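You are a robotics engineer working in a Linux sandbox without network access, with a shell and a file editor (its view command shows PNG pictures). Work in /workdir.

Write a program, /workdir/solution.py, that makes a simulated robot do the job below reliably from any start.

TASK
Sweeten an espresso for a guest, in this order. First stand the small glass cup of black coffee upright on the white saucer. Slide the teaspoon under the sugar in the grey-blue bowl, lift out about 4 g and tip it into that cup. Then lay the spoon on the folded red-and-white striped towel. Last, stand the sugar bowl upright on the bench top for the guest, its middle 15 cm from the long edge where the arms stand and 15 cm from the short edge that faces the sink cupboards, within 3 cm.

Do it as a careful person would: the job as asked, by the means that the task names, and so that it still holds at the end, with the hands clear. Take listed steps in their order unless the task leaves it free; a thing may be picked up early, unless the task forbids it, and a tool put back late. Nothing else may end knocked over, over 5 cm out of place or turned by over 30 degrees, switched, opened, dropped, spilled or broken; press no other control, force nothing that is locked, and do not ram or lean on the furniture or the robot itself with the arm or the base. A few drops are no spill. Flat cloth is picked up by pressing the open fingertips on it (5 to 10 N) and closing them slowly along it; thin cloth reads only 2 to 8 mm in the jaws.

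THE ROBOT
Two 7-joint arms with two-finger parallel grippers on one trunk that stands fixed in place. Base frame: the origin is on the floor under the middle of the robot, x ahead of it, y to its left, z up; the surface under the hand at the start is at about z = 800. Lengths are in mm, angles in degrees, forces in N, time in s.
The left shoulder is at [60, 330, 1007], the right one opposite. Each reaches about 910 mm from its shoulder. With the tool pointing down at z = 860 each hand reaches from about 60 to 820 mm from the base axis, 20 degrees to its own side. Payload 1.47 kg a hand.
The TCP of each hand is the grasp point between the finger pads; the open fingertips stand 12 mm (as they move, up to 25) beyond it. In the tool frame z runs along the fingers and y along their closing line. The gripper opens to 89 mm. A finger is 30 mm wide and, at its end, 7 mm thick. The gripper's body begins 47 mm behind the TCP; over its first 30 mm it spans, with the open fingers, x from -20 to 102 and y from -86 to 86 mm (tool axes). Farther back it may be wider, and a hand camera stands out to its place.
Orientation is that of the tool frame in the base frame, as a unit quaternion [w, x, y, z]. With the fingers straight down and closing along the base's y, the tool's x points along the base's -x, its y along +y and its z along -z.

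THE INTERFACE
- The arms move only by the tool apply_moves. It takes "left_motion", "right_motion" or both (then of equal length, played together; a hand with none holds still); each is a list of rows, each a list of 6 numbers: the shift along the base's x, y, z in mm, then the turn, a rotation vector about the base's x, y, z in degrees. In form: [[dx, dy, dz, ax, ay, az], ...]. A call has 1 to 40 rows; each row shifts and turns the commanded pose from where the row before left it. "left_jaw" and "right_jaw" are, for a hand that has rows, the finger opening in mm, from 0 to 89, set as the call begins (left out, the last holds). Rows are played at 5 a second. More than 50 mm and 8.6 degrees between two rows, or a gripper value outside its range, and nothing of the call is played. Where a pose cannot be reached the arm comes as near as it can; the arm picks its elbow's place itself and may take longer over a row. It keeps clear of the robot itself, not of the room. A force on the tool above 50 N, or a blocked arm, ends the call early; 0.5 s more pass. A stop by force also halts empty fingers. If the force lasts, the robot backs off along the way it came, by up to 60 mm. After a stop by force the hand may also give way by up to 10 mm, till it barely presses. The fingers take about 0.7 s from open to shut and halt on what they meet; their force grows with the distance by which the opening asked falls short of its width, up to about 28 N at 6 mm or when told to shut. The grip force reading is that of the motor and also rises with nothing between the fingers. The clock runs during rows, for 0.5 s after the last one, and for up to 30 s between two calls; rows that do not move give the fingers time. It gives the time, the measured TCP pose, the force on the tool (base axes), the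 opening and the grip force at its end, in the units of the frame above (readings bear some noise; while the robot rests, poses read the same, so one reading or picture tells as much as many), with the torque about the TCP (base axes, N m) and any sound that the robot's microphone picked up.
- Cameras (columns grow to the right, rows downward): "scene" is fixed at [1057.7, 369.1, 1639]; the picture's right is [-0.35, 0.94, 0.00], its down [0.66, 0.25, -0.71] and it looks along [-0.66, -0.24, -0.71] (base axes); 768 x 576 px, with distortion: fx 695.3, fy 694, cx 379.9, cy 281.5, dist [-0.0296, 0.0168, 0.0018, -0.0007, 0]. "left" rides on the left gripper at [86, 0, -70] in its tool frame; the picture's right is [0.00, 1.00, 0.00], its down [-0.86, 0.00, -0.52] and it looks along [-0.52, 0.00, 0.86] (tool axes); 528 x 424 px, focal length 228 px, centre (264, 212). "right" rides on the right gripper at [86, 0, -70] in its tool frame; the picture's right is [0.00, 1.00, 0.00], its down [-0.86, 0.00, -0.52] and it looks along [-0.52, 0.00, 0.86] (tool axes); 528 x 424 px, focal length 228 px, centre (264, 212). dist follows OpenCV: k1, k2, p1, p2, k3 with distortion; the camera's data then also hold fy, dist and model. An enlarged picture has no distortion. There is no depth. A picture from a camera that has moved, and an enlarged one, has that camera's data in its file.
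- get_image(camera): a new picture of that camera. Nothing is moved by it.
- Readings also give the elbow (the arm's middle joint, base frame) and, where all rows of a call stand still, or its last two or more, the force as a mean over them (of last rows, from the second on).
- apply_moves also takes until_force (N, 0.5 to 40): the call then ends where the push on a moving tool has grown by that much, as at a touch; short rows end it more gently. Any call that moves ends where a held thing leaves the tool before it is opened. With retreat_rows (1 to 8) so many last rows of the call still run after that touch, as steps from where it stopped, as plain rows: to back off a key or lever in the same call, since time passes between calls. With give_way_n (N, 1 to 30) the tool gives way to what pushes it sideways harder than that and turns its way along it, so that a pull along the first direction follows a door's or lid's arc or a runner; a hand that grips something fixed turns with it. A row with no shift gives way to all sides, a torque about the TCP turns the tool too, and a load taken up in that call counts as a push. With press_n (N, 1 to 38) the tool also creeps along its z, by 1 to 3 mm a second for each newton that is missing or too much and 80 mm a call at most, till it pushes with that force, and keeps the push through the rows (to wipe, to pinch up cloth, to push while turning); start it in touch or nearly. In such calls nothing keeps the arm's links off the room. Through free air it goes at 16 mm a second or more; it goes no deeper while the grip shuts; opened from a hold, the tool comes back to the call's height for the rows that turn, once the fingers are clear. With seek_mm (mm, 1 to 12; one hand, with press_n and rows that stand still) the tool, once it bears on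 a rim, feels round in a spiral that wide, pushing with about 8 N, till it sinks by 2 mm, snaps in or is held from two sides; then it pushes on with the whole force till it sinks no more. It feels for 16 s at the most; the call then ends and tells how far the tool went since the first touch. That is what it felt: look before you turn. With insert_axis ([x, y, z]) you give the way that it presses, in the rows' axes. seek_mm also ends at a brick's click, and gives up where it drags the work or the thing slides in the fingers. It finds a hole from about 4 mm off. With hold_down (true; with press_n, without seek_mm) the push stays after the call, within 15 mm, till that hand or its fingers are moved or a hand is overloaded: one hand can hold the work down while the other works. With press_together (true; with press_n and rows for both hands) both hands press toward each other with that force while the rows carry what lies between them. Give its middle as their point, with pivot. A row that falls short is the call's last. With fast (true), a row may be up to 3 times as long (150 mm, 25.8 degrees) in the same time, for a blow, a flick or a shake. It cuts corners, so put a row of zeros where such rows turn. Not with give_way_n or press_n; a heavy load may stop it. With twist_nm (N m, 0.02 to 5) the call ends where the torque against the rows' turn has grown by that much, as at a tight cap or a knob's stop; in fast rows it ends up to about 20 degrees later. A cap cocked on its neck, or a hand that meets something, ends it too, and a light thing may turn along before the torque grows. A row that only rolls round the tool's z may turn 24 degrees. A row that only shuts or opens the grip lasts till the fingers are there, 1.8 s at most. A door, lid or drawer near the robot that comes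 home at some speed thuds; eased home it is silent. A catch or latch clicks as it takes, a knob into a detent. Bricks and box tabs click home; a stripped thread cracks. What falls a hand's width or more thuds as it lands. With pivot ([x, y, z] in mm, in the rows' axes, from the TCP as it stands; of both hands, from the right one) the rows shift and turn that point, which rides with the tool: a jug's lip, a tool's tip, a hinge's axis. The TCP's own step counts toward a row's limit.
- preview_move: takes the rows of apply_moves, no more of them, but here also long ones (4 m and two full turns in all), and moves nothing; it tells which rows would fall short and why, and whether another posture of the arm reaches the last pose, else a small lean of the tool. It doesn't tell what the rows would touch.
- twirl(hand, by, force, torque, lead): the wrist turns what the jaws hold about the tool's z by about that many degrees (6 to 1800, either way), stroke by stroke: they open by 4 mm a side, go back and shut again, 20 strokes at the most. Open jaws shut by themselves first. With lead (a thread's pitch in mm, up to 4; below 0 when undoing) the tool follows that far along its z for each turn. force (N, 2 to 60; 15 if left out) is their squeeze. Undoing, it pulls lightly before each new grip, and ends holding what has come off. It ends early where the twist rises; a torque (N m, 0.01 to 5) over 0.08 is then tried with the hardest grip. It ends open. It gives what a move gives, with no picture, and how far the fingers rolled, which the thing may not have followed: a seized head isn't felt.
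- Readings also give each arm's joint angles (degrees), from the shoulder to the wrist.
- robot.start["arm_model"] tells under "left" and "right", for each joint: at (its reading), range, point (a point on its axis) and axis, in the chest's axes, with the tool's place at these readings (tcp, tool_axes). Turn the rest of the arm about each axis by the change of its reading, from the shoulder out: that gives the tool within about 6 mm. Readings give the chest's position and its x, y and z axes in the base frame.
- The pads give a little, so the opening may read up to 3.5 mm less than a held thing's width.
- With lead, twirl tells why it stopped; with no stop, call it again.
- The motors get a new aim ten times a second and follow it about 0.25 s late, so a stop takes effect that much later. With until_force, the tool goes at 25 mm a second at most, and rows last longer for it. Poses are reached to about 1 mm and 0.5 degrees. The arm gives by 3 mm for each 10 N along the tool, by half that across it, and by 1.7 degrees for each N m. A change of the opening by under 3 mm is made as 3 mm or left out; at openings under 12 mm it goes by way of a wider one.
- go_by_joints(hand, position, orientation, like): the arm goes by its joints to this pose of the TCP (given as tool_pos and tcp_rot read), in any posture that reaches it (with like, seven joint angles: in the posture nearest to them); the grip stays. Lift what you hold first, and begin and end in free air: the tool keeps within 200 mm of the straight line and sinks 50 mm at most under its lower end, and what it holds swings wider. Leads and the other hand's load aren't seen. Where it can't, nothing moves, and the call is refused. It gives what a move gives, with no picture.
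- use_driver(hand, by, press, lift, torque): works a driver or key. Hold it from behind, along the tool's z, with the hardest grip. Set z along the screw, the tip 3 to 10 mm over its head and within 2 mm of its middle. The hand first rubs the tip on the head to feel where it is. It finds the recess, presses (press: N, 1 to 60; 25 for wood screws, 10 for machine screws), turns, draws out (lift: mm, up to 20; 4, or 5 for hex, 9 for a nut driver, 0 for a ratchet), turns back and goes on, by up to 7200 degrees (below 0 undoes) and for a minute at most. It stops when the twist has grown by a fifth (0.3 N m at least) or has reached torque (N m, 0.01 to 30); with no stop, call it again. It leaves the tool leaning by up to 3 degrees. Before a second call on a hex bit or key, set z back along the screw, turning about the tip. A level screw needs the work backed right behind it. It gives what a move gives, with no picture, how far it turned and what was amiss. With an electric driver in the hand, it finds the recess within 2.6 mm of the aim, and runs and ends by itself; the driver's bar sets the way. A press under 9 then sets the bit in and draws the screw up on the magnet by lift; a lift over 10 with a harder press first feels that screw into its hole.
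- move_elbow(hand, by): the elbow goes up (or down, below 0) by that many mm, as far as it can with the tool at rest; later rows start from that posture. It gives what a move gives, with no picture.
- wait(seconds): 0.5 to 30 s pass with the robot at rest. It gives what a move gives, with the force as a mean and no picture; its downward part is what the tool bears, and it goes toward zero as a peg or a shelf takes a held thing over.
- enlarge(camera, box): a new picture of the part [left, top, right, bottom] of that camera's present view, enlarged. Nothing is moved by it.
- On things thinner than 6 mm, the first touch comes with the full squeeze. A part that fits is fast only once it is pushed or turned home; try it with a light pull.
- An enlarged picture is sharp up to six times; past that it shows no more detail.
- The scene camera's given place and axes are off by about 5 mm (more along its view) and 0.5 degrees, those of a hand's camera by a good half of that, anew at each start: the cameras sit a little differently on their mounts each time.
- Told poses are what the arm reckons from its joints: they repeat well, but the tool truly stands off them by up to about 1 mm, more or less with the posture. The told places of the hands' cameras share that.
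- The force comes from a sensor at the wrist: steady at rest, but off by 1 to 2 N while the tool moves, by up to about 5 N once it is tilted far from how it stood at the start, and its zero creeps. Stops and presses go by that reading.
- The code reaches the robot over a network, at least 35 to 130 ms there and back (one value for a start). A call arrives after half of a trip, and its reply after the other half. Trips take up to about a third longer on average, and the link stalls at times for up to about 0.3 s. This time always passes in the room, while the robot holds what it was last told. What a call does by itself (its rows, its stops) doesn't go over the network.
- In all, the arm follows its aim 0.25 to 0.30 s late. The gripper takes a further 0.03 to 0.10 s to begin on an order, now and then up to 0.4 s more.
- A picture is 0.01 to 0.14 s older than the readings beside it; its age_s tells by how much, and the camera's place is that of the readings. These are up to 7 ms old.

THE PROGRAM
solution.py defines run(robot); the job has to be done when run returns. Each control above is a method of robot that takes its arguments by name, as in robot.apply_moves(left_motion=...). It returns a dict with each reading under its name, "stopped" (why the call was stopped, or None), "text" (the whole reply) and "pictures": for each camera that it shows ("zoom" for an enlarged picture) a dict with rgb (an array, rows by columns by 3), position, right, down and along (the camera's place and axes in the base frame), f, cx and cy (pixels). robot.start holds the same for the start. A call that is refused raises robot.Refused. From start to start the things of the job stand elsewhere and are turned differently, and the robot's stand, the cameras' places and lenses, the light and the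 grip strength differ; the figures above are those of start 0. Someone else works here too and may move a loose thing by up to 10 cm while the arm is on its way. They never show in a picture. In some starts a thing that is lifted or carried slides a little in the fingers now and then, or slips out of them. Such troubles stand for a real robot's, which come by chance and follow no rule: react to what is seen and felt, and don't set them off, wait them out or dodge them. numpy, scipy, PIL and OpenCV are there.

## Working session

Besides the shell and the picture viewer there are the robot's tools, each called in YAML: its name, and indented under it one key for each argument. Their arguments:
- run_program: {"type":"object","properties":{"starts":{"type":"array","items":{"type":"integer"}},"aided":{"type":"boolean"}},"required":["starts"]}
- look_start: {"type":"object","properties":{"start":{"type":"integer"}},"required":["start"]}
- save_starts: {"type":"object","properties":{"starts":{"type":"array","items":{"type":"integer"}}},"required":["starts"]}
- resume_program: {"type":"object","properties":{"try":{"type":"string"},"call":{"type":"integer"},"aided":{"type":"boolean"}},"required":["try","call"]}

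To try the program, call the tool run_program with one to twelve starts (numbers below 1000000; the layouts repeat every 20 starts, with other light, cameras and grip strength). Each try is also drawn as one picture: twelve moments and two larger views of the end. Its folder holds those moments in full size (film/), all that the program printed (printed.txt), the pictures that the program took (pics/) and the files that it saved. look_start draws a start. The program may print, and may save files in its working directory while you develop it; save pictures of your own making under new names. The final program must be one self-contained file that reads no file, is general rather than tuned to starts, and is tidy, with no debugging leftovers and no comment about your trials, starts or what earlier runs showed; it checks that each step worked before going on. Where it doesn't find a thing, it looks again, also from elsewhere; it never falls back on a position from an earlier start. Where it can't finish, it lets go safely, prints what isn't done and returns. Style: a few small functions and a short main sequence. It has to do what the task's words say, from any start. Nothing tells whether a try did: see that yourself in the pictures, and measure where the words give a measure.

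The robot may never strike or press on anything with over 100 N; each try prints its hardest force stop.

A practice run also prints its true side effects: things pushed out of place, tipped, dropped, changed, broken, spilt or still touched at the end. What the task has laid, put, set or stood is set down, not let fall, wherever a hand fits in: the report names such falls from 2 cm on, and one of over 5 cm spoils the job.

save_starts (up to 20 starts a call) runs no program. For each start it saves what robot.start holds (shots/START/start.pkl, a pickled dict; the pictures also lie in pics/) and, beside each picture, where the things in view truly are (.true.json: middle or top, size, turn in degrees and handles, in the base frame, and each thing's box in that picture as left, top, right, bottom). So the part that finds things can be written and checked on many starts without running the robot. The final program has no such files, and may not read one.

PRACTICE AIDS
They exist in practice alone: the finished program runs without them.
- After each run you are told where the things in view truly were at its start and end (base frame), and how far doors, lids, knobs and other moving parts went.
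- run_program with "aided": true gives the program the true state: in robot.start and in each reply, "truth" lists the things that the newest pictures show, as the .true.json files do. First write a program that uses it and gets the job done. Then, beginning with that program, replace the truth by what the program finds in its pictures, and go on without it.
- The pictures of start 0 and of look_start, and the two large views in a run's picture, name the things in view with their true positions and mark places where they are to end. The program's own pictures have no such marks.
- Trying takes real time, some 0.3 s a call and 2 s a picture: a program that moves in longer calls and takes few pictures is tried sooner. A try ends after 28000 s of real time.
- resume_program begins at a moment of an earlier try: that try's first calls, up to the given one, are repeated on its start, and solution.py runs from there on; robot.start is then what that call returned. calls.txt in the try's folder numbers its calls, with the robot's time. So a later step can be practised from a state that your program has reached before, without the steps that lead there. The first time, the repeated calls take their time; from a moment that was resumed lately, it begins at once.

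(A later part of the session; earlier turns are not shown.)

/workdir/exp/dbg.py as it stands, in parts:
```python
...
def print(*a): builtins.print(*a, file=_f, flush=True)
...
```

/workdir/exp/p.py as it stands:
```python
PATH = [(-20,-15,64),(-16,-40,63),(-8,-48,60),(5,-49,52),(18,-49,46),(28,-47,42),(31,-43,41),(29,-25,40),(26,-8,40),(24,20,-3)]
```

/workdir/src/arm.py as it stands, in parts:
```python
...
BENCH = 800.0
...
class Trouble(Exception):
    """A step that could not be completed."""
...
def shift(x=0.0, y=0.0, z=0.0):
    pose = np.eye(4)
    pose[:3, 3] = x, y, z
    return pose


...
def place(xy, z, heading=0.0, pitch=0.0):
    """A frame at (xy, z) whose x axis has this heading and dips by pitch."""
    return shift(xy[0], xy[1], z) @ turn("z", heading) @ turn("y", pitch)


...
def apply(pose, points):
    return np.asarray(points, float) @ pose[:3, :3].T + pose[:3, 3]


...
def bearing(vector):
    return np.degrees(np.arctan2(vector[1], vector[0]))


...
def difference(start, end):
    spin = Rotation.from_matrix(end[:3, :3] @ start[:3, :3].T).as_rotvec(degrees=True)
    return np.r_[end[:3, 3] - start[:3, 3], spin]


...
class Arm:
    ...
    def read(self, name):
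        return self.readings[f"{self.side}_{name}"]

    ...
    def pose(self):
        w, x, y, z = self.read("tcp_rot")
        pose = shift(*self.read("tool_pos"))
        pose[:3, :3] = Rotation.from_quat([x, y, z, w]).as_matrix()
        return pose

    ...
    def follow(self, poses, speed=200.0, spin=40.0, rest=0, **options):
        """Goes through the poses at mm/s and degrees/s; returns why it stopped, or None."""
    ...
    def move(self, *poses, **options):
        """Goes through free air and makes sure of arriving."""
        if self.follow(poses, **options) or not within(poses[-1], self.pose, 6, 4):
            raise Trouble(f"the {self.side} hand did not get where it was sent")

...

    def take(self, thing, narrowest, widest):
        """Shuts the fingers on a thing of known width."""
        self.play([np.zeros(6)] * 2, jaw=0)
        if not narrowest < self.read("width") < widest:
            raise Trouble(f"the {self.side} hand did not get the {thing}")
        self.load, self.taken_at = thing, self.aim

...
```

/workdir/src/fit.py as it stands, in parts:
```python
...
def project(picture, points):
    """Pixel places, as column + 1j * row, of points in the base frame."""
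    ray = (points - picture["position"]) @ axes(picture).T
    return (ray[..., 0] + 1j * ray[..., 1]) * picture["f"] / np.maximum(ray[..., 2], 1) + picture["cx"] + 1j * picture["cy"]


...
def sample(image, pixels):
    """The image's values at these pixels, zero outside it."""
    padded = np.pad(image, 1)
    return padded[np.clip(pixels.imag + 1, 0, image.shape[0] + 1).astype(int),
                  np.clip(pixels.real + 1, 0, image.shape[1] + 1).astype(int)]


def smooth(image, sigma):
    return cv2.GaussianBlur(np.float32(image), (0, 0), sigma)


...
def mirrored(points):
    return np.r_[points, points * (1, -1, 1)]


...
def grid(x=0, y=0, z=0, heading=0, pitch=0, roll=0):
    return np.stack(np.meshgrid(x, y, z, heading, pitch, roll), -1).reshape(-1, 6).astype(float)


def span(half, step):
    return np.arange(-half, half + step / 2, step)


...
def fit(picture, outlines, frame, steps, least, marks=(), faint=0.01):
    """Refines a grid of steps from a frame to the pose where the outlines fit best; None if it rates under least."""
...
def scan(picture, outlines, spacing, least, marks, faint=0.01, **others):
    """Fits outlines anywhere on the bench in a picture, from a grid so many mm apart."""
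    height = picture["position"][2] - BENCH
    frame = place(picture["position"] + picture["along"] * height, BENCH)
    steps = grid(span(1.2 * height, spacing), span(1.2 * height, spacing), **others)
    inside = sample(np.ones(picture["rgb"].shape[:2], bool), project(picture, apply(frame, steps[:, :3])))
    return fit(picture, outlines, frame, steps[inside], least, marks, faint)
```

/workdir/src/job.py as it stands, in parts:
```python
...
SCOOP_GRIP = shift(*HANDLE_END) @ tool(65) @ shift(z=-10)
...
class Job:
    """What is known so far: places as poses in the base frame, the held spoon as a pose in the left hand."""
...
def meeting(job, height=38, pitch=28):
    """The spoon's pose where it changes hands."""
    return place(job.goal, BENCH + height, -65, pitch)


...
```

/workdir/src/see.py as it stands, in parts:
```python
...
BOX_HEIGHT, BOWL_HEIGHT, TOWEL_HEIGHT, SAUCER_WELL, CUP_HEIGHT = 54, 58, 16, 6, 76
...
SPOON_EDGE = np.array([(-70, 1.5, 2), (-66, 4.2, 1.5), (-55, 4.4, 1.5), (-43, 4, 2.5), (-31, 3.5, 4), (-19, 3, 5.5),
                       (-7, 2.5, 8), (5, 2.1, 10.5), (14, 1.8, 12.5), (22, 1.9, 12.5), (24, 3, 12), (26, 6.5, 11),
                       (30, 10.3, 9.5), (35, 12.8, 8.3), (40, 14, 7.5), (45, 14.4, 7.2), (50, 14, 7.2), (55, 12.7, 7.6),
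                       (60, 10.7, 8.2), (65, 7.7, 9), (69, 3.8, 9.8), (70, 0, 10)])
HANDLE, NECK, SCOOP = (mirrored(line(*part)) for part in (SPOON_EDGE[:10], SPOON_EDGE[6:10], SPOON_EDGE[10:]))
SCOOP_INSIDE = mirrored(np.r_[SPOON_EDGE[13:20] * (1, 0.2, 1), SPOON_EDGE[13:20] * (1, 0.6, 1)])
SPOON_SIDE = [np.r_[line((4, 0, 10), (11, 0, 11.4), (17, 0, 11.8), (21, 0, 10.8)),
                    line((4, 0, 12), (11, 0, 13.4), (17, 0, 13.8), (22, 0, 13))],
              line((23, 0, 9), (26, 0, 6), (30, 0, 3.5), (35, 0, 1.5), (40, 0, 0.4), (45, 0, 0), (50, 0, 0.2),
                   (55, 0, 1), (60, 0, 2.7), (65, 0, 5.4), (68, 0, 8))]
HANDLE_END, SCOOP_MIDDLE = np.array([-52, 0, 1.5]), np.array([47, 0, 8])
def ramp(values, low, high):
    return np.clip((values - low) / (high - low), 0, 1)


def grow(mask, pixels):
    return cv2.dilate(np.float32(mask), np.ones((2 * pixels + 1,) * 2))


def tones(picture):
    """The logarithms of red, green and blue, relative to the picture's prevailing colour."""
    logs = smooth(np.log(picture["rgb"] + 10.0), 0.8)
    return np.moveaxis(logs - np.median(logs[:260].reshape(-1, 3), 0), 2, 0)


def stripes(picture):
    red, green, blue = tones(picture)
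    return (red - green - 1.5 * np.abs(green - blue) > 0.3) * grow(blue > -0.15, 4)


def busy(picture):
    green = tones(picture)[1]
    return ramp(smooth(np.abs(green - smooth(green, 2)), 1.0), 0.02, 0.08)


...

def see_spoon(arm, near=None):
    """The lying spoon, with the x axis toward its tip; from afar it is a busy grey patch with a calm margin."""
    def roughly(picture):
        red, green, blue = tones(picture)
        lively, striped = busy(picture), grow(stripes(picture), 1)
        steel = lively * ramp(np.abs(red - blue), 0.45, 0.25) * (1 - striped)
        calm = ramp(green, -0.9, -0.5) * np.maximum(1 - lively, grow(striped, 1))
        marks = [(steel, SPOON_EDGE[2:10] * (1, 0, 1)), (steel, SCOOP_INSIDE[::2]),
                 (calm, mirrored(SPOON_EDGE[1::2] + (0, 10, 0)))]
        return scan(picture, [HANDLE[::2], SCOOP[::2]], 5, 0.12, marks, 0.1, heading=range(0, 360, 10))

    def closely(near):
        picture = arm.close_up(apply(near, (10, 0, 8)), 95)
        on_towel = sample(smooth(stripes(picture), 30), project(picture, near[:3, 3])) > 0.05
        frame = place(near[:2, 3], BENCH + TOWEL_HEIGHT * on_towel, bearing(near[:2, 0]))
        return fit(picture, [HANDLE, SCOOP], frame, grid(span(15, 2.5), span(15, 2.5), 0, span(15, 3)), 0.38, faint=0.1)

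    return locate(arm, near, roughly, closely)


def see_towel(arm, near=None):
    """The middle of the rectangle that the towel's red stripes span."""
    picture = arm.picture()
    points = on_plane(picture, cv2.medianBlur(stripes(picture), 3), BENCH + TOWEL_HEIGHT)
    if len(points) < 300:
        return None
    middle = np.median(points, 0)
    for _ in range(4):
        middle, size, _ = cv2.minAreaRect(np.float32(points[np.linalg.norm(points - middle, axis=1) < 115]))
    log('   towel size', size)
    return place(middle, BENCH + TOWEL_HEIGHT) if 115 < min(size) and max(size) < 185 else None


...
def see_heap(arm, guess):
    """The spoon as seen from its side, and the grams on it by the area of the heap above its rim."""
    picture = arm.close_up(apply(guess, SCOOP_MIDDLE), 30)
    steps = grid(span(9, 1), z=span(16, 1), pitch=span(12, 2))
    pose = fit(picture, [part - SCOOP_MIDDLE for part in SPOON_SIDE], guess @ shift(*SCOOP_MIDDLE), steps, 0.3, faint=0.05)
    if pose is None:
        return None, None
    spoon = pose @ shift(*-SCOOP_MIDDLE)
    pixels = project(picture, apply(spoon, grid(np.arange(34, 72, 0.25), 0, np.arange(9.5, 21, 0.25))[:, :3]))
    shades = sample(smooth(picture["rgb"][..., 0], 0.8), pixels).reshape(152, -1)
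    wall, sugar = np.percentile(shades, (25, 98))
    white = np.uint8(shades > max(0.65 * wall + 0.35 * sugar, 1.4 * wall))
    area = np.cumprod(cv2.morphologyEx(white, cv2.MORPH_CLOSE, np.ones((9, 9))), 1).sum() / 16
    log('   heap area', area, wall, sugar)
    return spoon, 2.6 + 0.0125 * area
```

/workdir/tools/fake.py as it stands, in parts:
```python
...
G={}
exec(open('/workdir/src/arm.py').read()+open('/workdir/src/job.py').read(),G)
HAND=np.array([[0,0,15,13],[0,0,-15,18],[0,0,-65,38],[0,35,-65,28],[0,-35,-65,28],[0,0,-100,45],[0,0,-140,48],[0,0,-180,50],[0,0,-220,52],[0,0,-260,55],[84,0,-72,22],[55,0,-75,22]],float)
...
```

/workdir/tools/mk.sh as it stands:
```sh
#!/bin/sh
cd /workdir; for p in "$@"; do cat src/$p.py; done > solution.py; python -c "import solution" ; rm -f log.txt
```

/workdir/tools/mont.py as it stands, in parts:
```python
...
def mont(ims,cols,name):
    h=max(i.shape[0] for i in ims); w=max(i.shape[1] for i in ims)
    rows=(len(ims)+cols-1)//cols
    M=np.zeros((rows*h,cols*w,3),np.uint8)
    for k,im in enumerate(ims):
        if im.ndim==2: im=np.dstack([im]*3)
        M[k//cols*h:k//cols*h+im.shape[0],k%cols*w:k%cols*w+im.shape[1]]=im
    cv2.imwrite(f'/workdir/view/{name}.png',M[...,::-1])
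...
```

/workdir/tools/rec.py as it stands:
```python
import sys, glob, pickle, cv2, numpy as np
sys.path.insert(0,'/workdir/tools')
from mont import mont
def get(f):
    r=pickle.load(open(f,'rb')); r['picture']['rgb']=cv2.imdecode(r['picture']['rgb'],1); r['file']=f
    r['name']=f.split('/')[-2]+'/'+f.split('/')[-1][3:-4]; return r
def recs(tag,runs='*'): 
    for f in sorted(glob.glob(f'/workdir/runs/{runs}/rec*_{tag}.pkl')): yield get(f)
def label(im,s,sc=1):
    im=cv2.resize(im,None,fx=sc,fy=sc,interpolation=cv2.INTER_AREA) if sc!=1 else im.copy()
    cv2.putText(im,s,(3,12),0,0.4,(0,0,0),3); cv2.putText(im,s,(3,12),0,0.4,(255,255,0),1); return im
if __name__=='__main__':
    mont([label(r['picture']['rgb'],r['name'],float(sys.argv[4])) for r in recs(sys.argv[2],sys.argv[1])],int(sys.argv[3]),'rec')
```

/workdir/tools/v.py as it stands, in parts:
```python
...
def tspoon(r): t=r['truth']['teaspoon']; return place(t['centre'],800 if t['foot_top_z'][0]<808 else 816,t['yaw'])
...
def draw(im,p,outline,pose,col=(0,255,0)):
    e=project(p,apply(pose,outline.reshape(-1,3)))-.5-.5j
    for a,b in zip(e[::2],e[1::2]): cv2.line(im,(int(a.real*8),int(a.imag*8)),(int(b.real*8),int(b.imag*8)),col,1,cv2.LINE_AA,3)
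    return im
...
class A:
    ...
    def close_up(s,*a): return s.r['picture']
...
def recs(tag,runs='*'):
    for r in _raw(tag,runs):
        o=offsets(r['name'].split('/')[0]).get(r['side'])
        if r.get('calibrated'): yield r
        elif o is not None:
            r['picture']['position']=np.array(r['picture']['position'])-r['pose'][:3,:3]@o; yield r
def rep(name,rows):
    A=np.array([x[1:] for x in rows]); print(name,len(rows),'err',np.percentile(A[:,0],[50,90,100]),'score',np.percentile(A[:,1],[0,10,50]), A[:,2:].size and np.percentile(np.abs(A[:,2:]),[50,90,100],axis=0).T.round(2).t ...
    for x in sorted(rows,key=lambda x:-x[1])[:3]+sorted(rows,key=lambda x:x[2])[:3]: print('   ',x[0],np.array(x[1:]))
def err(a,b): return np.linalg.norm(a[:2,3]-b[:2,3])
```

```bash
cd /workdir/runs && grep -v "   fit\|   rec" 021_start142/log.txt | awk '/slipped out of the right/{f=1} f' | grep -m1 -B32 -A3 "slipped out of the left" | cut -c1-190;  grep -v "   fit\|   rec" 021_start142/log.txt | grep -m1 -B16 "met nothing" | cut -c1-190
```

```text
   78.3 r [ 533. -328.  848.] h -25 F [-0.1, 0.0, 0.2] w 20.0 [ 25  11 -25 126   7  44  20] ez 1285 
   79.7 r [ 533. -328.  898.] h -25 F [0.1, 0.0, 0.6] w 20.0 [ 25   6 -26 123   3  52  22] ez 1294 
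   81.5 r [ 532. -328. 1010.] h -25 F [0.0, 0.0, 0.1] w 20.0 [ 25  -1 -25 111   0  70  25] ez 1301 
   83.7 r [ 463. -423. 1047.] h 32 F [0.1, 0.0, 0.1] w 88.8 [ 30 -38 -44 136  -7  52 -41] ez 1261 
STEP sweeten
   85.9 r [ 452. -168. 1047.] h 63 F [0.2, -0.2, 0.1] w 88.8 [ 52 -31 -33 136   3  50 -45] ez 1281 
SEE bowl [500.6 -97.7 854. ] 0 err [0.6 2.3]
   88.6 r [ 448. -328. 1048.] h 59 F [0.1, 0.3, 0.2] w 88.8 [ 42 -40 -44 136  -4  59 -56] ez 1255 
SEE spoon [ 525.5 -325.8  800. ] -27 err [1.5 0.2]
   99.6 r [ 526. -326.  945.] h -28 F [0.0, 0.0, 0.1] w 21.6 [ 25   1 -25 120   1  60  28] ez 1299 
SEE spoon [ 526.7 -325.2  800. ] -25 err [2.7 0.8]
   101.4 r [ 527. -325.  871.] h -25 F [-0.1, 0.0, 0.5] w 21.6 [ 24   7 -24 126   4  48  23] ez 1291 
SEE spoon [ 528.2 -327.2  800. ] -27 err [ 4.2 -1.2]
   103.2 r [ 528. -327.  845.] h -26 F [0.2, 0.2, 0.5] w 21.6 [ 24  10 -24 127   6  44  22] ez 1287 
SEE spoon [ 526.3 -325.3  800. ] -24 err [2.3 0.7]
   104.2 r [ 527. -326.  845.] h -24 F [0.0, 0.0, 0.4] w 21.6 [ 24  10 -23 128   6  43  20] ez 1287 
   106.8 r [ 526. -325.  826.] h -24 F [-0.3, -0.1, 1.0] w 21.6 [ 23  12 -23 128   8  40  19] ez 1283 stopped in row 10 (right hand): the force on the tool changed by as much as was 
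   107.6 r [ 526. -325.  826.] h -24 F [-0.2, -0.1, 0.7] w 21.6 [ 23  12 -23 128   8  40  19] ez 1283 
   108.8 r [ 526. -325.  826.] h -24 F [-0.1, -0.2, 0.4] w 6.8 [ 23  12 -23 128   8  40  19] ez 1283 
   109.8 r [ 526. -325.  849.] h -24 F [0.0, -0.2, 0.1] w 6.8 [ 24  10 -23 127   5  44  21] ez 1288 
   110.5 r [ 533. -328.  847.] h -25 F [-0.1, 0.1, 0.1] w 6.8 [ 23  11 -23 126   6  44  21] ez 1285 
   112.3 r [ 533. -328.  847.] h -65 F [0.0, 0.1, 0.0] w 6.8 [ 26  11 -27 126   8  44  60] ez 1285 
   113.7 r [ 539. -338.  861.] h -65 F [0.3, 0.1, 0.1] w 6.8 [ 10  23 -23 107  32  73  36] ez 1258 
   117.3 l [ 493. -183. 1028.] h -65 F [0.4, 0.5, -0.2] w 23.6 [100  29 -63  98  58  42 -53] ez 1253 
   118.6 l [ 494. -243.  928.] h -65 F [0.1, 0.2, -0.1] w 23.6 [ 91  43 -51  92  71  36 -57] ez 1199 
   120.4 l [ 511. -282.  872.] h -65 F [0.3, 0.2, 0.2] w 23.6 [ 84  54 -44  80  74  35 -56] ez 1150 
   121.6 l [ 511. -282.  872.] h -65 F [-0.1, -0.1, 0.3] w 8.8 [ 84  54 -44  80  74  35 -56] ez 1150 
   122.8 r [ 538. -339.  861.] h -65 F [0.0, 0.0, 0.3] w 24.0 [ 10  23 -24 108  32  73  36] ez 1259 
   124.3 r [ 546. -455.  995.] h -65 F [0.3, 0.3, 0.1] w 24.0 [ -3  25 -28  82  27  99  33] ez 1253 
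SEE held_spoon [-1.5 -0.7  0. ] [-0.  -1.1  4.9] 0.26 [0.5 1.3 0.1]
   126.4 l [ 512. -282.  943.] h -65 F [0.4, 0.0, 0.0] w 6.0 [ 86  49 -50  78  67  41 -50] ez 1173 
   127.0 l [ 512. -278.  944.] h -65 F [0.3, -0.2, 0.5] w 0.0 [ 86  49 -50  79  67  41 -50] ez 1175 stopped in row 1 (left hand): the held thing left the tool; the commanded pose i
TROUBLE the spoon slipped out of the left hand
   128.3 l [ 512. -278.  944.] h -65 F [0.1, -0.1, 0.0] w 20.0 [ 86  49 -50  79  67  41 -50] ez 1175 
   129.7 l [ 499. -251.  984.] h -65 F [0.3, 0.3, -0.1] w 20.0 [ 91  41 -53  86  63  42 -50] ez 1209 
   130.7 l [ 499. -251. 1010.] h -65 F [0.4, 0.1, -0.4] w 20.0 [ 91  39 -54  85  60  44 -47] ez 1215 
bottom -57.46864515326922
   219.5 l [499.  10. 938.] h -90 F [0.6, -0.3, -0.5] w 8.8 [  75   21  -63  123   88   74 -124] ez 1272 
   221.5 l [488.  11. 937.] h -87 F [0.4, 0.0, -0.5] w 8.8 [  71   22  -60  123   88   80 -112] ez 1269 
   heap area 247.6875 81.13821792602539 254.58019958496095
SEE heap [-4.6  0.   8.3] [-0.  -5.2 -0. ] 5.7 [-1.6  0.  -0.6]
   223.1 l [488.   7. 930.] h -87 F [0.2, 0.0, -0.1] w 8.8 [  73   24  -62  121   85   79 -108] ez 1265 
   heap area 260.0625 96.64375114440918 254.77159973144532
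SEE heap [ 2.9  0.  -4.7] [-0.   7.2 -0. ] 5.85 [-4.2  1.3 -2.8]
GRAMS 5.850781250000001 pitch 38.0
   228.2 l [ 499.   -0. 1048.] h -88 F [0.1, 0.2, -0.1] w 8.8 [ 95  24 -78  95  40  79 -76] ez 1270 
   230.0 l [ 498.   38. 1036.] h -89 F [0.3, 0.0, -0.2] w 8.8 [114   6 -96 115  51  64 -93] ez 1299 
SEE bowl [499.1 -99.7 854. ] 0 err [-0.9  0.3]
SEE held_spoon [ 2.1 -4.2  7.4] [  1.6  24.6 -10.1] 0.64 [-5.8  0.6 10.1]
   231.9 r [ 406. -100.  933.] h 180 F [-0.3, 0.2, 0.3] w 88.8 [  19  -15   17  141   -4   44 -141] ez 1303 
   234.5 l [505. -15. 984.] h -100 F [0.3, 0.1, 0.0] w 8.8 [  91   22  -70  107   51   65 -100] ez 1272 
   241.1 l [505. -15. 960.] h -100 F [0.0, 0.0, 0.2] w 8.8 [  90   23  -68  109   54   63 -102] ez 1268 
TROUBLE the left hand met nothing on its way down
```

```bash
cd /workdir && for s in 122 142; do echo == $s; grep " l \[" runs/021_start$s/log.txt | awk '$1<125' | tail -n +9 | head -12 | cut -c1-130; done; grep -v "   fit\|   rec" runs/021_start142/log.txt | tail -12 | cut -c1-170; cat > exp/v1.py <<'E'
exec(open('/workdir/tools/v.py').read())
ims=[]
for r in list(recs('spoon','021_start131'))[:1]+list(recs('spoonZ','021_start131'))[:2]+list(recs('heapZ','021_start142'))[:3]+list(recs('held_spoonZ','021_start142'))[:6]:
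    ims.append(label(r['picture']['rgb'],r['name']+' t=%.0f'%r['t'],0.72))
mont(ims,4,'a')
E
python exp/v1.py
```

```text
== 122
   35.8 l [473. 119. 876.] h 11 F [0.2, 0.6, -1.6] w 55.9 [ 48  -3 -17 144 -65  26  99] ez 1302 
   38.1 l [474. 118. 865.] h 11 F [0.1, 0.6, -0.5] w 55.9 [ 48  -1 -17 143 -68  25 102] ez 1301 stopped in row 9 (left hand): the 
   39.5 l [473. 119. 865.] h 11 F [0.3, 0.6, -0.3] w 82.4 [ 48  -1 -17 144 -68  25 102] ez 1301 
   41.2 l [473. 118. 975.] h 11 F [0.7, 0.5, -0.7] w 82.4 [ 50 -15 -15 140 -48  39  80] ez 1303 
   44.1 l [ 450.  392. 1047.] h -46 F [-0.6, -0.7, 0.3] w 88.9 [ 59 -64 -56 134 -36  68 -26] ez 1160 
   79.9 l [ 487. -185. 1028.] h -65 F [-2.0, -0.1, 1.2] w 23.9 [ 174  -29 -117  102  -29   29    1] ez 1253 
   81.3 l [ 489. -237.  936.] h -65 F [-1.8, 0.3, 0.7] w 23.9 [175 -75 -91  93 -91  54  28] ez 1083 
   82.5 l [ 489. -238.  936.] h -65 F [-1.7, 0.2, 0.9] w 43.9 [175 -75 -92  93 -91  54  28] ez 1083 
   83.8 l [ 476. -210.  975.] h -65 F [-1.7, 0.1, 1.1] w 43.9 [169 -71 -87  99 -88  56  29] ez 1105 
   84.8 l [ 476. -210. 1010.] h -65 F [-2.1, 0.4, 0.8] w 43.9 [170 -69 -84  96 -84  59  27] ez 1119 
   88.6 l [ 450.  392. 1048.] h -46 F [-0.9, 0.1, 0.5] w 88.9 [ 82 -94 -50 130 -61  95  -7] ez 1020 
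== 142
   33.1 l [755. 159. 858.] h 8 F [-0.2, 0.2, 0.0] w 56.0 [ 36  40 -24  96  -4  15  33] ez 1199 
   34.5 l [755. 158. 890.] h 8 F [-0.2, -0.3, -1.4] w 56.0 [ 37  37 -25  96  -4  18  32] ez 1212 
   38.7 l [470. 119. 890.] h 11 F [-0.2, 0.0, -1.2] w 56.0 [ 144   16 -112  148  -36   16   78] ez 1294 
   40.3 l [471. 118. 876.] h 11 F [0.0, 0.1, -1.2] w 56.0 [ 135   16 -104  147  -40   14   82] ez 1293 
   42.5 l [472. 118. 864.] h 11 F [-0.1, 0.0, 0.2] w 56.0 [128  16 -97 147 -44  12  86] ez 1291 stopped in row 8 (left hand): the 
   43.9 l [472. 118. 864.] h 11 F [0.0, 0.0, 0.0] w 82.4 [128  16 -97 147 -44  12  86] ez 1291 
   45.6 l [471. 118. 974.] h 11 F [-0.2, -0.1, 0.0] w 82.4 [ 162   25 -130  144  -11   27   54] ez 1287 
   48.4 l [ 450.  392. 1048.] h -46 F [0.0, -0.3, -0.2] w 88.8 [ 152   26 -175  134   32   65  -82] ez 1293 
   76.3 l [ 450.  391. 1048.] h -46 F [0.1, 0.0, -0.1] w 88.8 [ 152   26 -175  134   32   65  -82] ez 1293 stopped in row 1 (right
   77.0 l [ 450.  391. 1048.] h -46 F [0.1, -0.1, 0.0] w 88.8 [ 150   26 -173  134   32   66  -82] ez 1293 
   117.3 l [ 493. -183. 1028.] h -65 F [0.4, 0.5, -0.2] w 23.6 [100  29 -63  98  58  42 -53] ez 1253 
   118.6 l [ 494. -243.  928.] h -65 F [0.1, 0.2, -0.1] w 23.6 [ 91  43 -51  92  71  36 -57] ez 1199 
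   595.5 r [ 450. -168. 1048.] h 63 F [0.2, 0.7, -0.1] w 88.8 [  2 -26   9 135  31  56 -67] ez 1294 
   597.8 r [ 464. -424. 1048.] h 33 F [0.5, 0.3, 0.2] w 88.8 [-16 -26  -7 135  24  56 -66] ez 1294 
   598.6 l [ 505.   52. 1073.] h -147 F [0.2, 0.1, -0.6] w 8.0 [ 118  -67  -79  116  -11   50 -131] ez 1132 
   604.0 l [442. 354. 982.] h -65 F [-0.2, -0.2, -0.6] w 8.0 [  66 -103  -94  130   -8   68 -159] ez 936 
   604.9 r [ 464. -424. 1048.] h 33 F [0.5, 0.4, 0.2] w 88.8 [-16 -26  -7 135  24  56 -66] ez 1294 
   605.7 r [ 464. -423. 1048.] h 33 F [0.4, 0.4, 0.3] w 88.8 [-15 -26  -7 136  24  56 -66] ez 1293 
   606.5 l [442. 354. 982.] h -65 F [-0.1, 0.0, -0.6] w 8.0 [  66 -103  -94  130   -8   68 -159] ez 937 
   614.0 l [ 499. -177.  982.] h -70 F [-0.3, 0.0, -0.8] w 7.2 [ 175  -38 -109  112   64  -18 -107] ez 1229 
   615.2 l [ 499. -177.  982.] h -70 F [-0.2, 0.0, -0.4] w 26.8 [ 175  -38 -109  112   64  -18 -107] ez 1229 
   616.6 l [ 480. -139. 1009.] h -70 F [-0.1, -0.1, -0.1] w 26.8 [ 161  -30  -98  120   66  -15 -105] ez 1256 
   617.4 l [ 481. -139. 1009.] h -70 F [0.0, 0.2, -0.4] w 26.8 [ 161  -30  -99  120   66  -14 -105] ez 1257 
   620.8 l [ 450.  392. 1047.] h -46 F [-0.1, 0.1, -0.5] w 88.8 [ 24 -35 -38 136   4  57 -59] ez 1272 
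```

View /workdir/view/a.png

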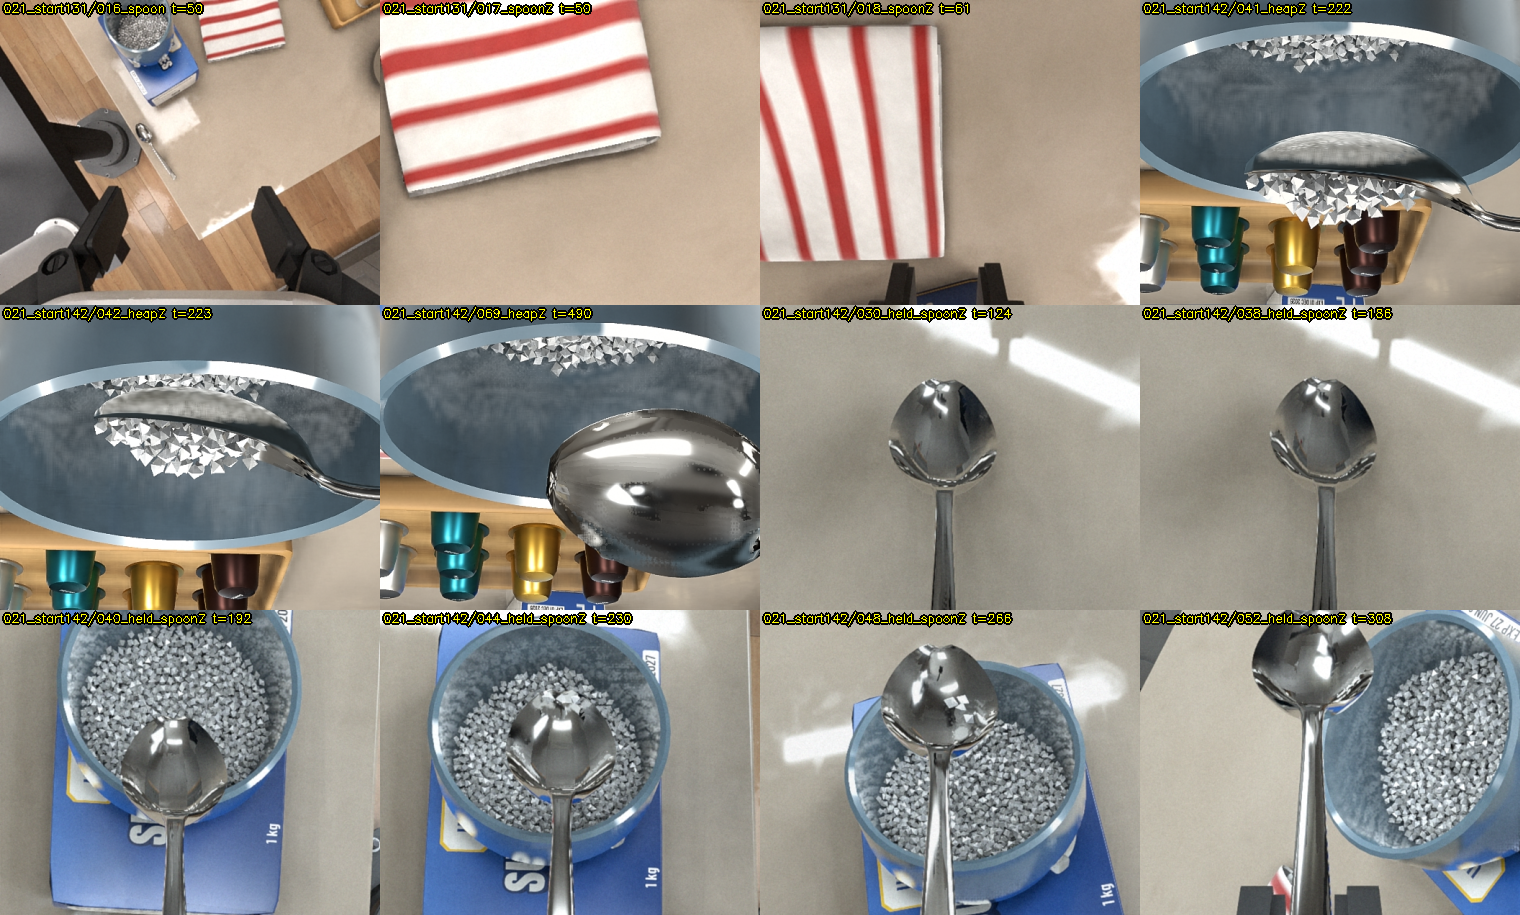

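```bash
cd /workdir && grep -n "" runs/021_start122/calls.txt | awk -F'[ :=]+' '{print}' | sed -n '52,62p' | cut -c1-120; grep -n " 48\.[0-9]" runs/021_start142/calls.txt | cut -c1-100 | head -3
python - <<'E'
s=open('src/arm.py').read()
s=s.replace('''    def take(self''','''    def go_by_joints(self, goal, posture):
        """Goes through wide free air into a known posture, whatever turns the joints have gathered."""
        x, y, z, w = Rotation.from_matrix(goal[:3, :3]).as_quat()
        try:
            self.readings.update(self.robot.go_by_joints(hand=self.side, position=goal[:3, 3].tolist(),
                                                         orientation=[w, x, y, z], like=posture))
        except self.robot.Refused as refusal:
            raise Trouble(f"the {self.side} arm could not change its posture") from refusal
        self.aim = self.pose
        self.move(goal)

    def take(self''')
open('src/arm.py','w').write(s)
E
cat > src/x.py <<'E'

def run(robot):
    job = Job(robot); job.goal = np.array([530., -330.]); L = job.left
    print(L.read('joint angles'), L.pose[:3, 3])
    pre = shift(0, 60, 100) @ meeting(job) @ SCOOP_GRIP @ shift(z=-70)
    x, y, z, w = Rotation.from_matrix(pre[:3, :3]).as_quat()
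    r = robot.go_by_joints(hand='left', position=pre[:3, 3].tolist(), orientation=[w, x, y, z], like=[95, 30, -60, 98, 58, 42, -53])
    print(r['text'][:300], r['left_joint angles'], r['t']); L.readings.update(r); L.aim = L.pose
    for p in (meeting(job) @ SCOOP_GRIP @ shift(z=-70), meeting(job) @ SCOOP_GRIP @ shift(z=-30)):
        L.follow([p]); print(L.read('joint angles'), difference(p, L.pose))
E
tools/mk.sh arm fit see debug job x
```

```text
52:52 84.8 s apply_moves
53:53 88.6 s apply_moves
54:54 89.4 s apply_moves
55:55 91.1 s apply_moves
56:56 92.1 s apply_moves
57:57 95.0 s apply_moves
58:58 96.2 s apply_moves
59:59 97.4 s apply_moves
60:60 98.7 s apply_moves
61:61 100.9 s apply_moves
62:62 104.6 s apply_moves
32:32 48.4 s apply_moves
```

```bash
cd /workdir && grep " 76\.2 \| 44\.1 " runs/021_start122/calls.txt; grep " 113\.7 " runs/021_start142/calls.txt
```

```text
27 44.1 s apply_moves
47 76.2 s apply_moves
76 113.7 s apply_moves
```

resume_program:
  try: "021_start122"
  call: 47

```text
start 122: the program ran to its end; ended at 81 s after 3 calls; force stops 0; side effects: teaspoon is still touched; picture: runs/022_start122/film.png
truly, at the start (base frame, mm): small glass cup middle [771.0, 165.0, 838.0], turned 20.0 degrees; saucer middle [475.0, 120.0, 810.0], turned 160.0 degrees; teaspoon middle [591.0, -328.0, 807.0], turned -25.0 degrees; sugar bowl middle [500.0, -100.0, 883.0], turned -90.0 degrees; folded tea towel middle [720.0, -138.0, 808.0], turned 177.0 degrees; coffee bench front top [520.0, 470.0, 800.0], turned -90.0 degrees; sugar box middle [500.0, -100.0, 827.0], turned -90.0 degrees
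truly, at the end (base frame, mm): small glass cup middle [488.0, 123.0, 844.0], turned 22.0 degrees; saucer middle [475.0, 120.0, 810.0], turned 160.0 degrees; teaspoon middle [530.0, -333.0, 845.0], turned -66.0 degrees; sugar bowl middle [500.0, -100.0, 883.0], turned -90.0 degrees; folded tea towel middle [720.0, -138.0, 808.0], turned 177.0 degrees; coffee bench front top [520.0, 470.0, 800.0], turned -90.0 degrees; sugar box middle [500.0, -100.0, 827.0], turned -90.0 degrees; decaf coffee capsule middle [874.0, -166.0, 818.0], turned 55.0 degrees; steel waste bowl middle [920.0, -370.0, 835.0], turned -90.0 degrees; used mild coffee capsule middle [924.0, -390.0, 817.0], turned -20.0 degrees; vanilla coffee capsule middle [922.0, -219.0, 818.0], turned 105.0 degrees; decaf coffee capsule middle [923.0, -168.0, 818.0], turned -180.0 degrees; dark coffee capsule middle [883.0, -71.0, 818.0], turned -38.0 degrees; wooden capsule tray middle [925.0, -145.0, 809.0], turned -93.0 degrees
truly, parts that move: milk spout turns from 0 (shut) to 75 (open) degrees: 0 at the start, 0 to 0 on the way, 0 at the end; frother button slides from 0 (shut) to 2 (open) mm: -0 at the start, -0 to -0 on the way, -0 at the end; steam wand turns from 0 (shut) to 72 (open) degrees: 0 at the start, 0 to 0 on the way, 0 at the end
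[58.5, -64.3, -56.1, 134.0, -36.4, 67.7, -26.4] [ 449.2  391.5 1047.1]
t: 78.7
left_tool_pos: [490.7, -184.9, 1027.9]
left_tcp_rot: [0.171, 0.8, -0.51, 0.265]
left_force: [-2.0, 0.3, 1.1]
left_wrist_torque: [0.06, -0.2, 0.16]
left_width: 88.9
left_grip_force: 0.0
left_joint angles: [96.2, 25.9, -57.0, 98.8, 53.3, 39.8, -50.5]
left_elbow: [87.0, 173.0, 1258.1]
right_too [96.2, 25.9, -57.0, 98.8, 53.3, 39.8, -50.5] 78.7
[88.1, 40.4, -45.1, 92.0, 66.4, 33.0, -55.9] [-0.3 -0.6 -0.  -0.1 -0.1 -0.1]
[84.0, 46.7, -41.4, 85.8, 68.7, 32.1, -55.9] [ 0.3  0.2 -0.7 -0.1 -0.  -0.1]
```

resume_program:
  try: "021_start142"
  call: 76

```text
start 142: the program ran to its end; ended at 120 s after 3 calls; force stops 0; side effects: teaspoon is still touched; picture: runs/023_start142/film.png
truly, at the start (base frame, mm): small glass cup middle [771.0, 165.0, 838.0], turned 20.0 degrees; saucer middle [475.0, 120.0, 810.0], turned 160.0 degrees; teaspoon middle [591.0, -328.0, 807.0], turned -25.0 degrees; sugar bowl middle [500.0, -100.0, 883.0], turned -90.0 degrees; folded tea towel middle [720.0, -138.0, 808.0], turned 177.0 degrees; coffee bench front top [520.0, 470.0, 800.0], turned -90.0 degrees; sugar box middle [500.0, -100.0, 827.0], turned -90.0 degrees; steam machine brew button middle [738.0, 697.0, 1031.0], slid to -0.0 (shut 0.0, open 2.0)
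truly, at the end (base frame, mm): small glass cup middle [488.0, 124.0, 844.0], turned 23.0 degrees; saucer middle [475.0, 120.0, 810.0], turned 160.0 degrees; teaspoon middle [534.0, -330.0, 845.0], turned -65.0 degrees; sugar bowl middle [500.0, -100.0, 883.0], turned -90.0 degrees; folded tea towel middle [720.0, -138.0, 808.0], turned 177.0 degrees; coffee bench front top [520.0, 470.0, 800.0], turned -90.0 degrees; sugar box middle [500.0, -100.0, 827.0], turned -90.0 degrees; decaf coffee capsule middle [874.0, -166.0, 818.0], turned 55.0 degrees; steel waste bowl middle [920.0, -370.0, 835.0], turned -90.0 degrees; used mild coffee capsule middle [924.0, -390.0, 817.0], turned -20.0 degrees; vanilla coffee capsule middle [922.0, -219.0, 818.0], turned 105.0 degrees; decaf coffee capsule middle [923.0, -168.0, 818.0], turned -180.0 degrees; dark coffee capsule middle [883.0, -71.0, 818.0], turned -38.0 degrees; wooden capsule tray middle [925.0, -145.0, 809.0], turned -93.0 degrees; vanilla coffee capsule middle [968.0, -219.0, 818.0], turned -101.0 degrees; mild coffee capsule middle [927.0, -119.0, 818.0], turned 104.0 degrees
truly, parts that move: steam machine brew button slides from 0 (shut) to 2 (open) mm: -0 at the start, -0 to -0 on the way, -0 at the end; milk spout turns from 0 (shut) to 75 (open) degrees: 0 at the start, 0 to 0 on the way, 0 at the end; froth dial turns from -60 (shut) to 60 (open) degrees: 60 at the start, 60 to 60 on the way, 60 at the end; latte machine capsule lid turns from 0 (shut) to 85 (open) degrees: -0 at the start, -0 to -0 on the way, -0 at the end
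[149.5, 26.3, -173.3, 134.1, 32.4, 65.5, -82.4] [ 450.   391.4 1047.7]
t: 116.7
left_tool_pos: [490.7, -185.6, 1027.7]
left_tcp_rot: [0.168, 0.801, -0.508, 0.267]
left_force: [0.2, 0.0, 0.0]
left_wrist_torque: [-0.01, 0.02, -0.02]
left_width: 88.8
left_grip_force: 0.0
left_joint angles: [96.8, 26.2, -57.5, 98.8, 53.1, 39.6, -50.0]
left_elbow: [86.1, 171.1, 1257.9]
righ [96.8, 26.2, -57.5, 98.8, 53.1, 39.6, -50.0] 116.7
[88.4, 40.4, -45.7, 92.2, 67.1, 33.4, -56.3] [ 0.3  0.9  0.5 -0.4  0.2 -0.1]
[84.3, 46.7, -42.0, 86.0, 69.3, 32.5, -56.2] [-0.1  0.5 -0.3 -0.2  0.  -0.1]
```

```bash
cd /workdir && python - <<'E'
s=open('src/see.py').read()
a=s.index('def see_spoon'); b=s.index('def see_towel')
s=s[:a]+'''def see_spoon(arm, near=None):
    """The lying spoon, with the x axis toward its tip; from afar it is a busy grey patch with a calm margin."""
    def hollow(picture):
        dim = ramp(smooth(tones(picture)[1], 1.5), 0.0, -0.25)
        return dim * (1 - grow(stripes(picture), 1)), SCOOP_INSIDE

    def roughly(picture):
        red, green, blue = tones(picture)
        lively, striped = busy(picture), grow(stripes(picture), 1)
        steel = lively * ramp(np.abs(red - blue), 0.45, 0.25) * (1 - striped)
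        calm = ramp(green, -0.9, -0.5) * np.maximum(1 - lively, grow(striped, 1))
        marks = [(steel, SPOON_EDGE[2:10] * (1, 0, 1)), (steel, SCOOP_INSIDE[::2]), hollow(picture),
                 (calm, mirrored(SPOON_EDGE[1::2] + (0, 10, 0)))]
        return scan(picture, [HANDLE[::2], SCOOP[::2]], 5, 0.05, marks, 0.1, heading=range(0, 360, 10))

    def closely(near):
        picture = arm.close_up(apply(near, (10, 0, 8)), 95)
        on_towel = sample(smooth(stripes(picture), 30), project(picture, near[:3, 3])) > 0.05
        frame = place(near[:2, 3], BENCH + TOWEL_HEIGHT * on_towel, bearing(near[:2, 0]))
        spoon = fit(picture, [HANDLE, SCOOP], frame, grid(span(15, 2.5), span(15, 2.5), 0, span(15, 3)), 0.38, faint=0.1)
        return None if spoon is None else fit(picture, [SCOOP], spoon, grid(), 0.15, [hollow(picture)], 0.1)

    return locate(arm, near, roughly, closely)


'''+s[b:]
s=s.replace('''    steps = grid(span(9, 1), z=span(16, 1), pitch=span(12, 2))
    pose = fit(picture, [part - SCOOP_MIDDLE for part in SPOON_SIDE], guess @ shift(*SCOOP_MIDDLE), steps, 0.3, faint=0.05)
    if pose is None:
        return None, None
    spoon = pose @ shift(*-SCOOP_MIDDLE)
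''','''    steps = grid(span(9, 1), pitch=span(10, 0.5))
    pose = fit(picture, [part - HANDLE_END for part in SPOON_SIDE], guess @ shift(*HANDLE_END), steps, 0.3, faint=0.05)
    if pose is None:
        return None, None
    spoon = pose @ shift(*-HANDLE_END)
''')
open('src/see.py','w').write(s)
E
cat > exp/t6.py <<'E'
exec(open('/workdir/tools/v.py').read())
sc=[]
def log(*a):
    if a[0]=='   fit': sc.append(float(a[1]))
locate=lambda a,n,r,c:c(n)
rows=[]
for r in list(recs('spoonZ','0[12][0679]*'))[::2]+list(recs('spoonZ','021_start14*'))[::3]:
    T=tspoon(r); sc.clear(); p=see_spoon(A(r),T@place((5,-4),0,6)); rows.append((r['name'],err(p,T) if p is not None else 999,sc[-1],sc[0]))
rep('spoonZ',rows)
for r in list(recs('spoonZ','021_start131'))[1:14:2]:
    if r['args'] and r['args'][0] is not None: sc.clear(); see_spoon(A(r),r['args'][0]); print(sc,end=' ')
locate=lambda a,n,r,c:r(a.picture())
rows=[]
for r in list(recs('spoon','021_start131'))[:1]+list(recs('spoon','020_start131'))+list(recs('spoon','020_start125'))+list(recs('spoon','021_start147'))[:3]+list(recs('spoon','017*'))[::2]:
    T=tspoon(r); sc.clear(); p=see_spoon(A(r)); rows.append((r['name'],err(p,T) if p is not None else 999,sc[0]))
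rep('spoon',rows)
for r in list(recs('grams'))+list(recs('heapZ','021_start142'))[:2]:
    sc.clear(); g=r.get('spoon',r.get('args',[0])[0]); S,gr=see_heap(A(r),g); print(r['name'],sc,gr, S is not None and apply(np.linalg.inv(S),r['truth']['teaspoon']['centre'])-(0,0,6))
E
python exp/t6.py
```

```text
spoonZ 89 err [  1.89 999.   999.  ] score [0.01 0.05 0.39] [[0.54, 0.65, 0.68]]
    021_start142/044_held_spoonZ [999.     0.15   0.15]
    021_start142/056_held_spoonZ [999.     0.01   0.01]
    021_start142/068_held_spoonZ [999.     0.01   0.01]
    021_start142/056_held_spoonZ [999.     0.01   0.01]
    021_start142/068_held_spoonZ [999.     0.01   0.01]
    021_start142/080_held_spoonZ [999.     0.01   0.01]
[0.39, 0.0] [0.41, 0.0] [0.39, 0.03] [0.39, 0.0] [0.43, 0.0] [0.4, 0.02] [0.4, 0.0] spoon 12 err [  2.73 154.87 290.81] score [0.13 0.2  0.25] 0
    017_start100/015_spoon [290.81   0.25]
    021_start147/021_spoon [171.08   0.13]
    021_start147/026_spoon [8.98 0.22]
    021_start147/021_spoon [171.08   0.13]
    021_start131/016_spoon [2.76 0.2 ]
    020_start131/014_spoon [1.3  0.21]
016_start9/022_grams [0.54] 4.94296875 [-1.6   0.54  0.34]
017_start103/024_grams [0.36] 4.09609375 [-1.39 -0.56  1.19]
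017_start104/022_grams [0.63] 4.585156250000001 [0.35 0.76 0.43]
020_start124/021_grams [0.58] 3.9890625 [-1.44  0.02 -0.19]
020_start125/028_grams [0.54] 4.0921875 [-0.84 -1.13  2.81]
020_start134/021_grams [0.2] None False
021_start142/041_heapZ [0.65] 5.6796875 [-1.53  0.02 -0.88]
021_start142/042_heapZ [0.56] 4.9109375 [-1.68  1.26 -0.82]
```

```bash
cd /workdir && sed -i "s#for f in sorted(glob.glob(f'/workdir/runs/{runs}/rec\*_{tag}.pkl'))#for f in sorted(glob.glob(f'/workdir/runs/{runs}/rec[0-9][0-9][0-9]_{tag}.pkl'))#" tools/rec.py && cat > exp/t7.py <<'E'
exec(open('/workdir/tools/v.py').read())
sc=[]
def log(*a):
    if a[0]=='   fit': sc.append(float(a[1]))
locate=lambda a,n,r,c:c(n)
rows=[]
for r in list(recs('spoonZ','0[12][0679]*'))[::2]+list(recs('spoonZ','021_start14*'))[::3]:
    T=tspoon(r); sc.clear(); p=see_spoon(A(r),T@place((5,-4),0,6)); rows.append((r['name'],err(p,T) if p is not None else 999,sc[-1],sc[0]))
rep('spoonZ',rows)
locate=lambda a,n,r,c:r(a.picture()); ims=[]
for r in list(recs('spoon','021_start147'))[:3]+list(recs('spoon','017_start100'))[:1]:
    sc.clear(); S=see_spoon(A(r)); p=r['picture']; im=p['rgb'].copy(); draw(im,p,np.r_[HANDLE,SCOOP],S); ims.append(label(im,r['name']+str(sc),.75))
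mont(ims,4,'a')
E
python exp/t7.py
```

```text
spoonZ 84 err [  1.82 999.   999.  ] score [0.01 0.05 0.39] [[0.55, 0.65, 0.68]]
    021_start147/020_spoonZ [999.     0.31   0.31]
    021_start147/027_spoonZ [999.     0.06   0.06]
    021_start147/031_spoonZ [999.     0.03   0.03]
    021_start147/072_spoonZ [999.     0.01   0.01]
    021_start147/031_spoonZ [999.     0.03   0.03]
    021_start147/149_spoonZ [999.     0.03   0.03]
```

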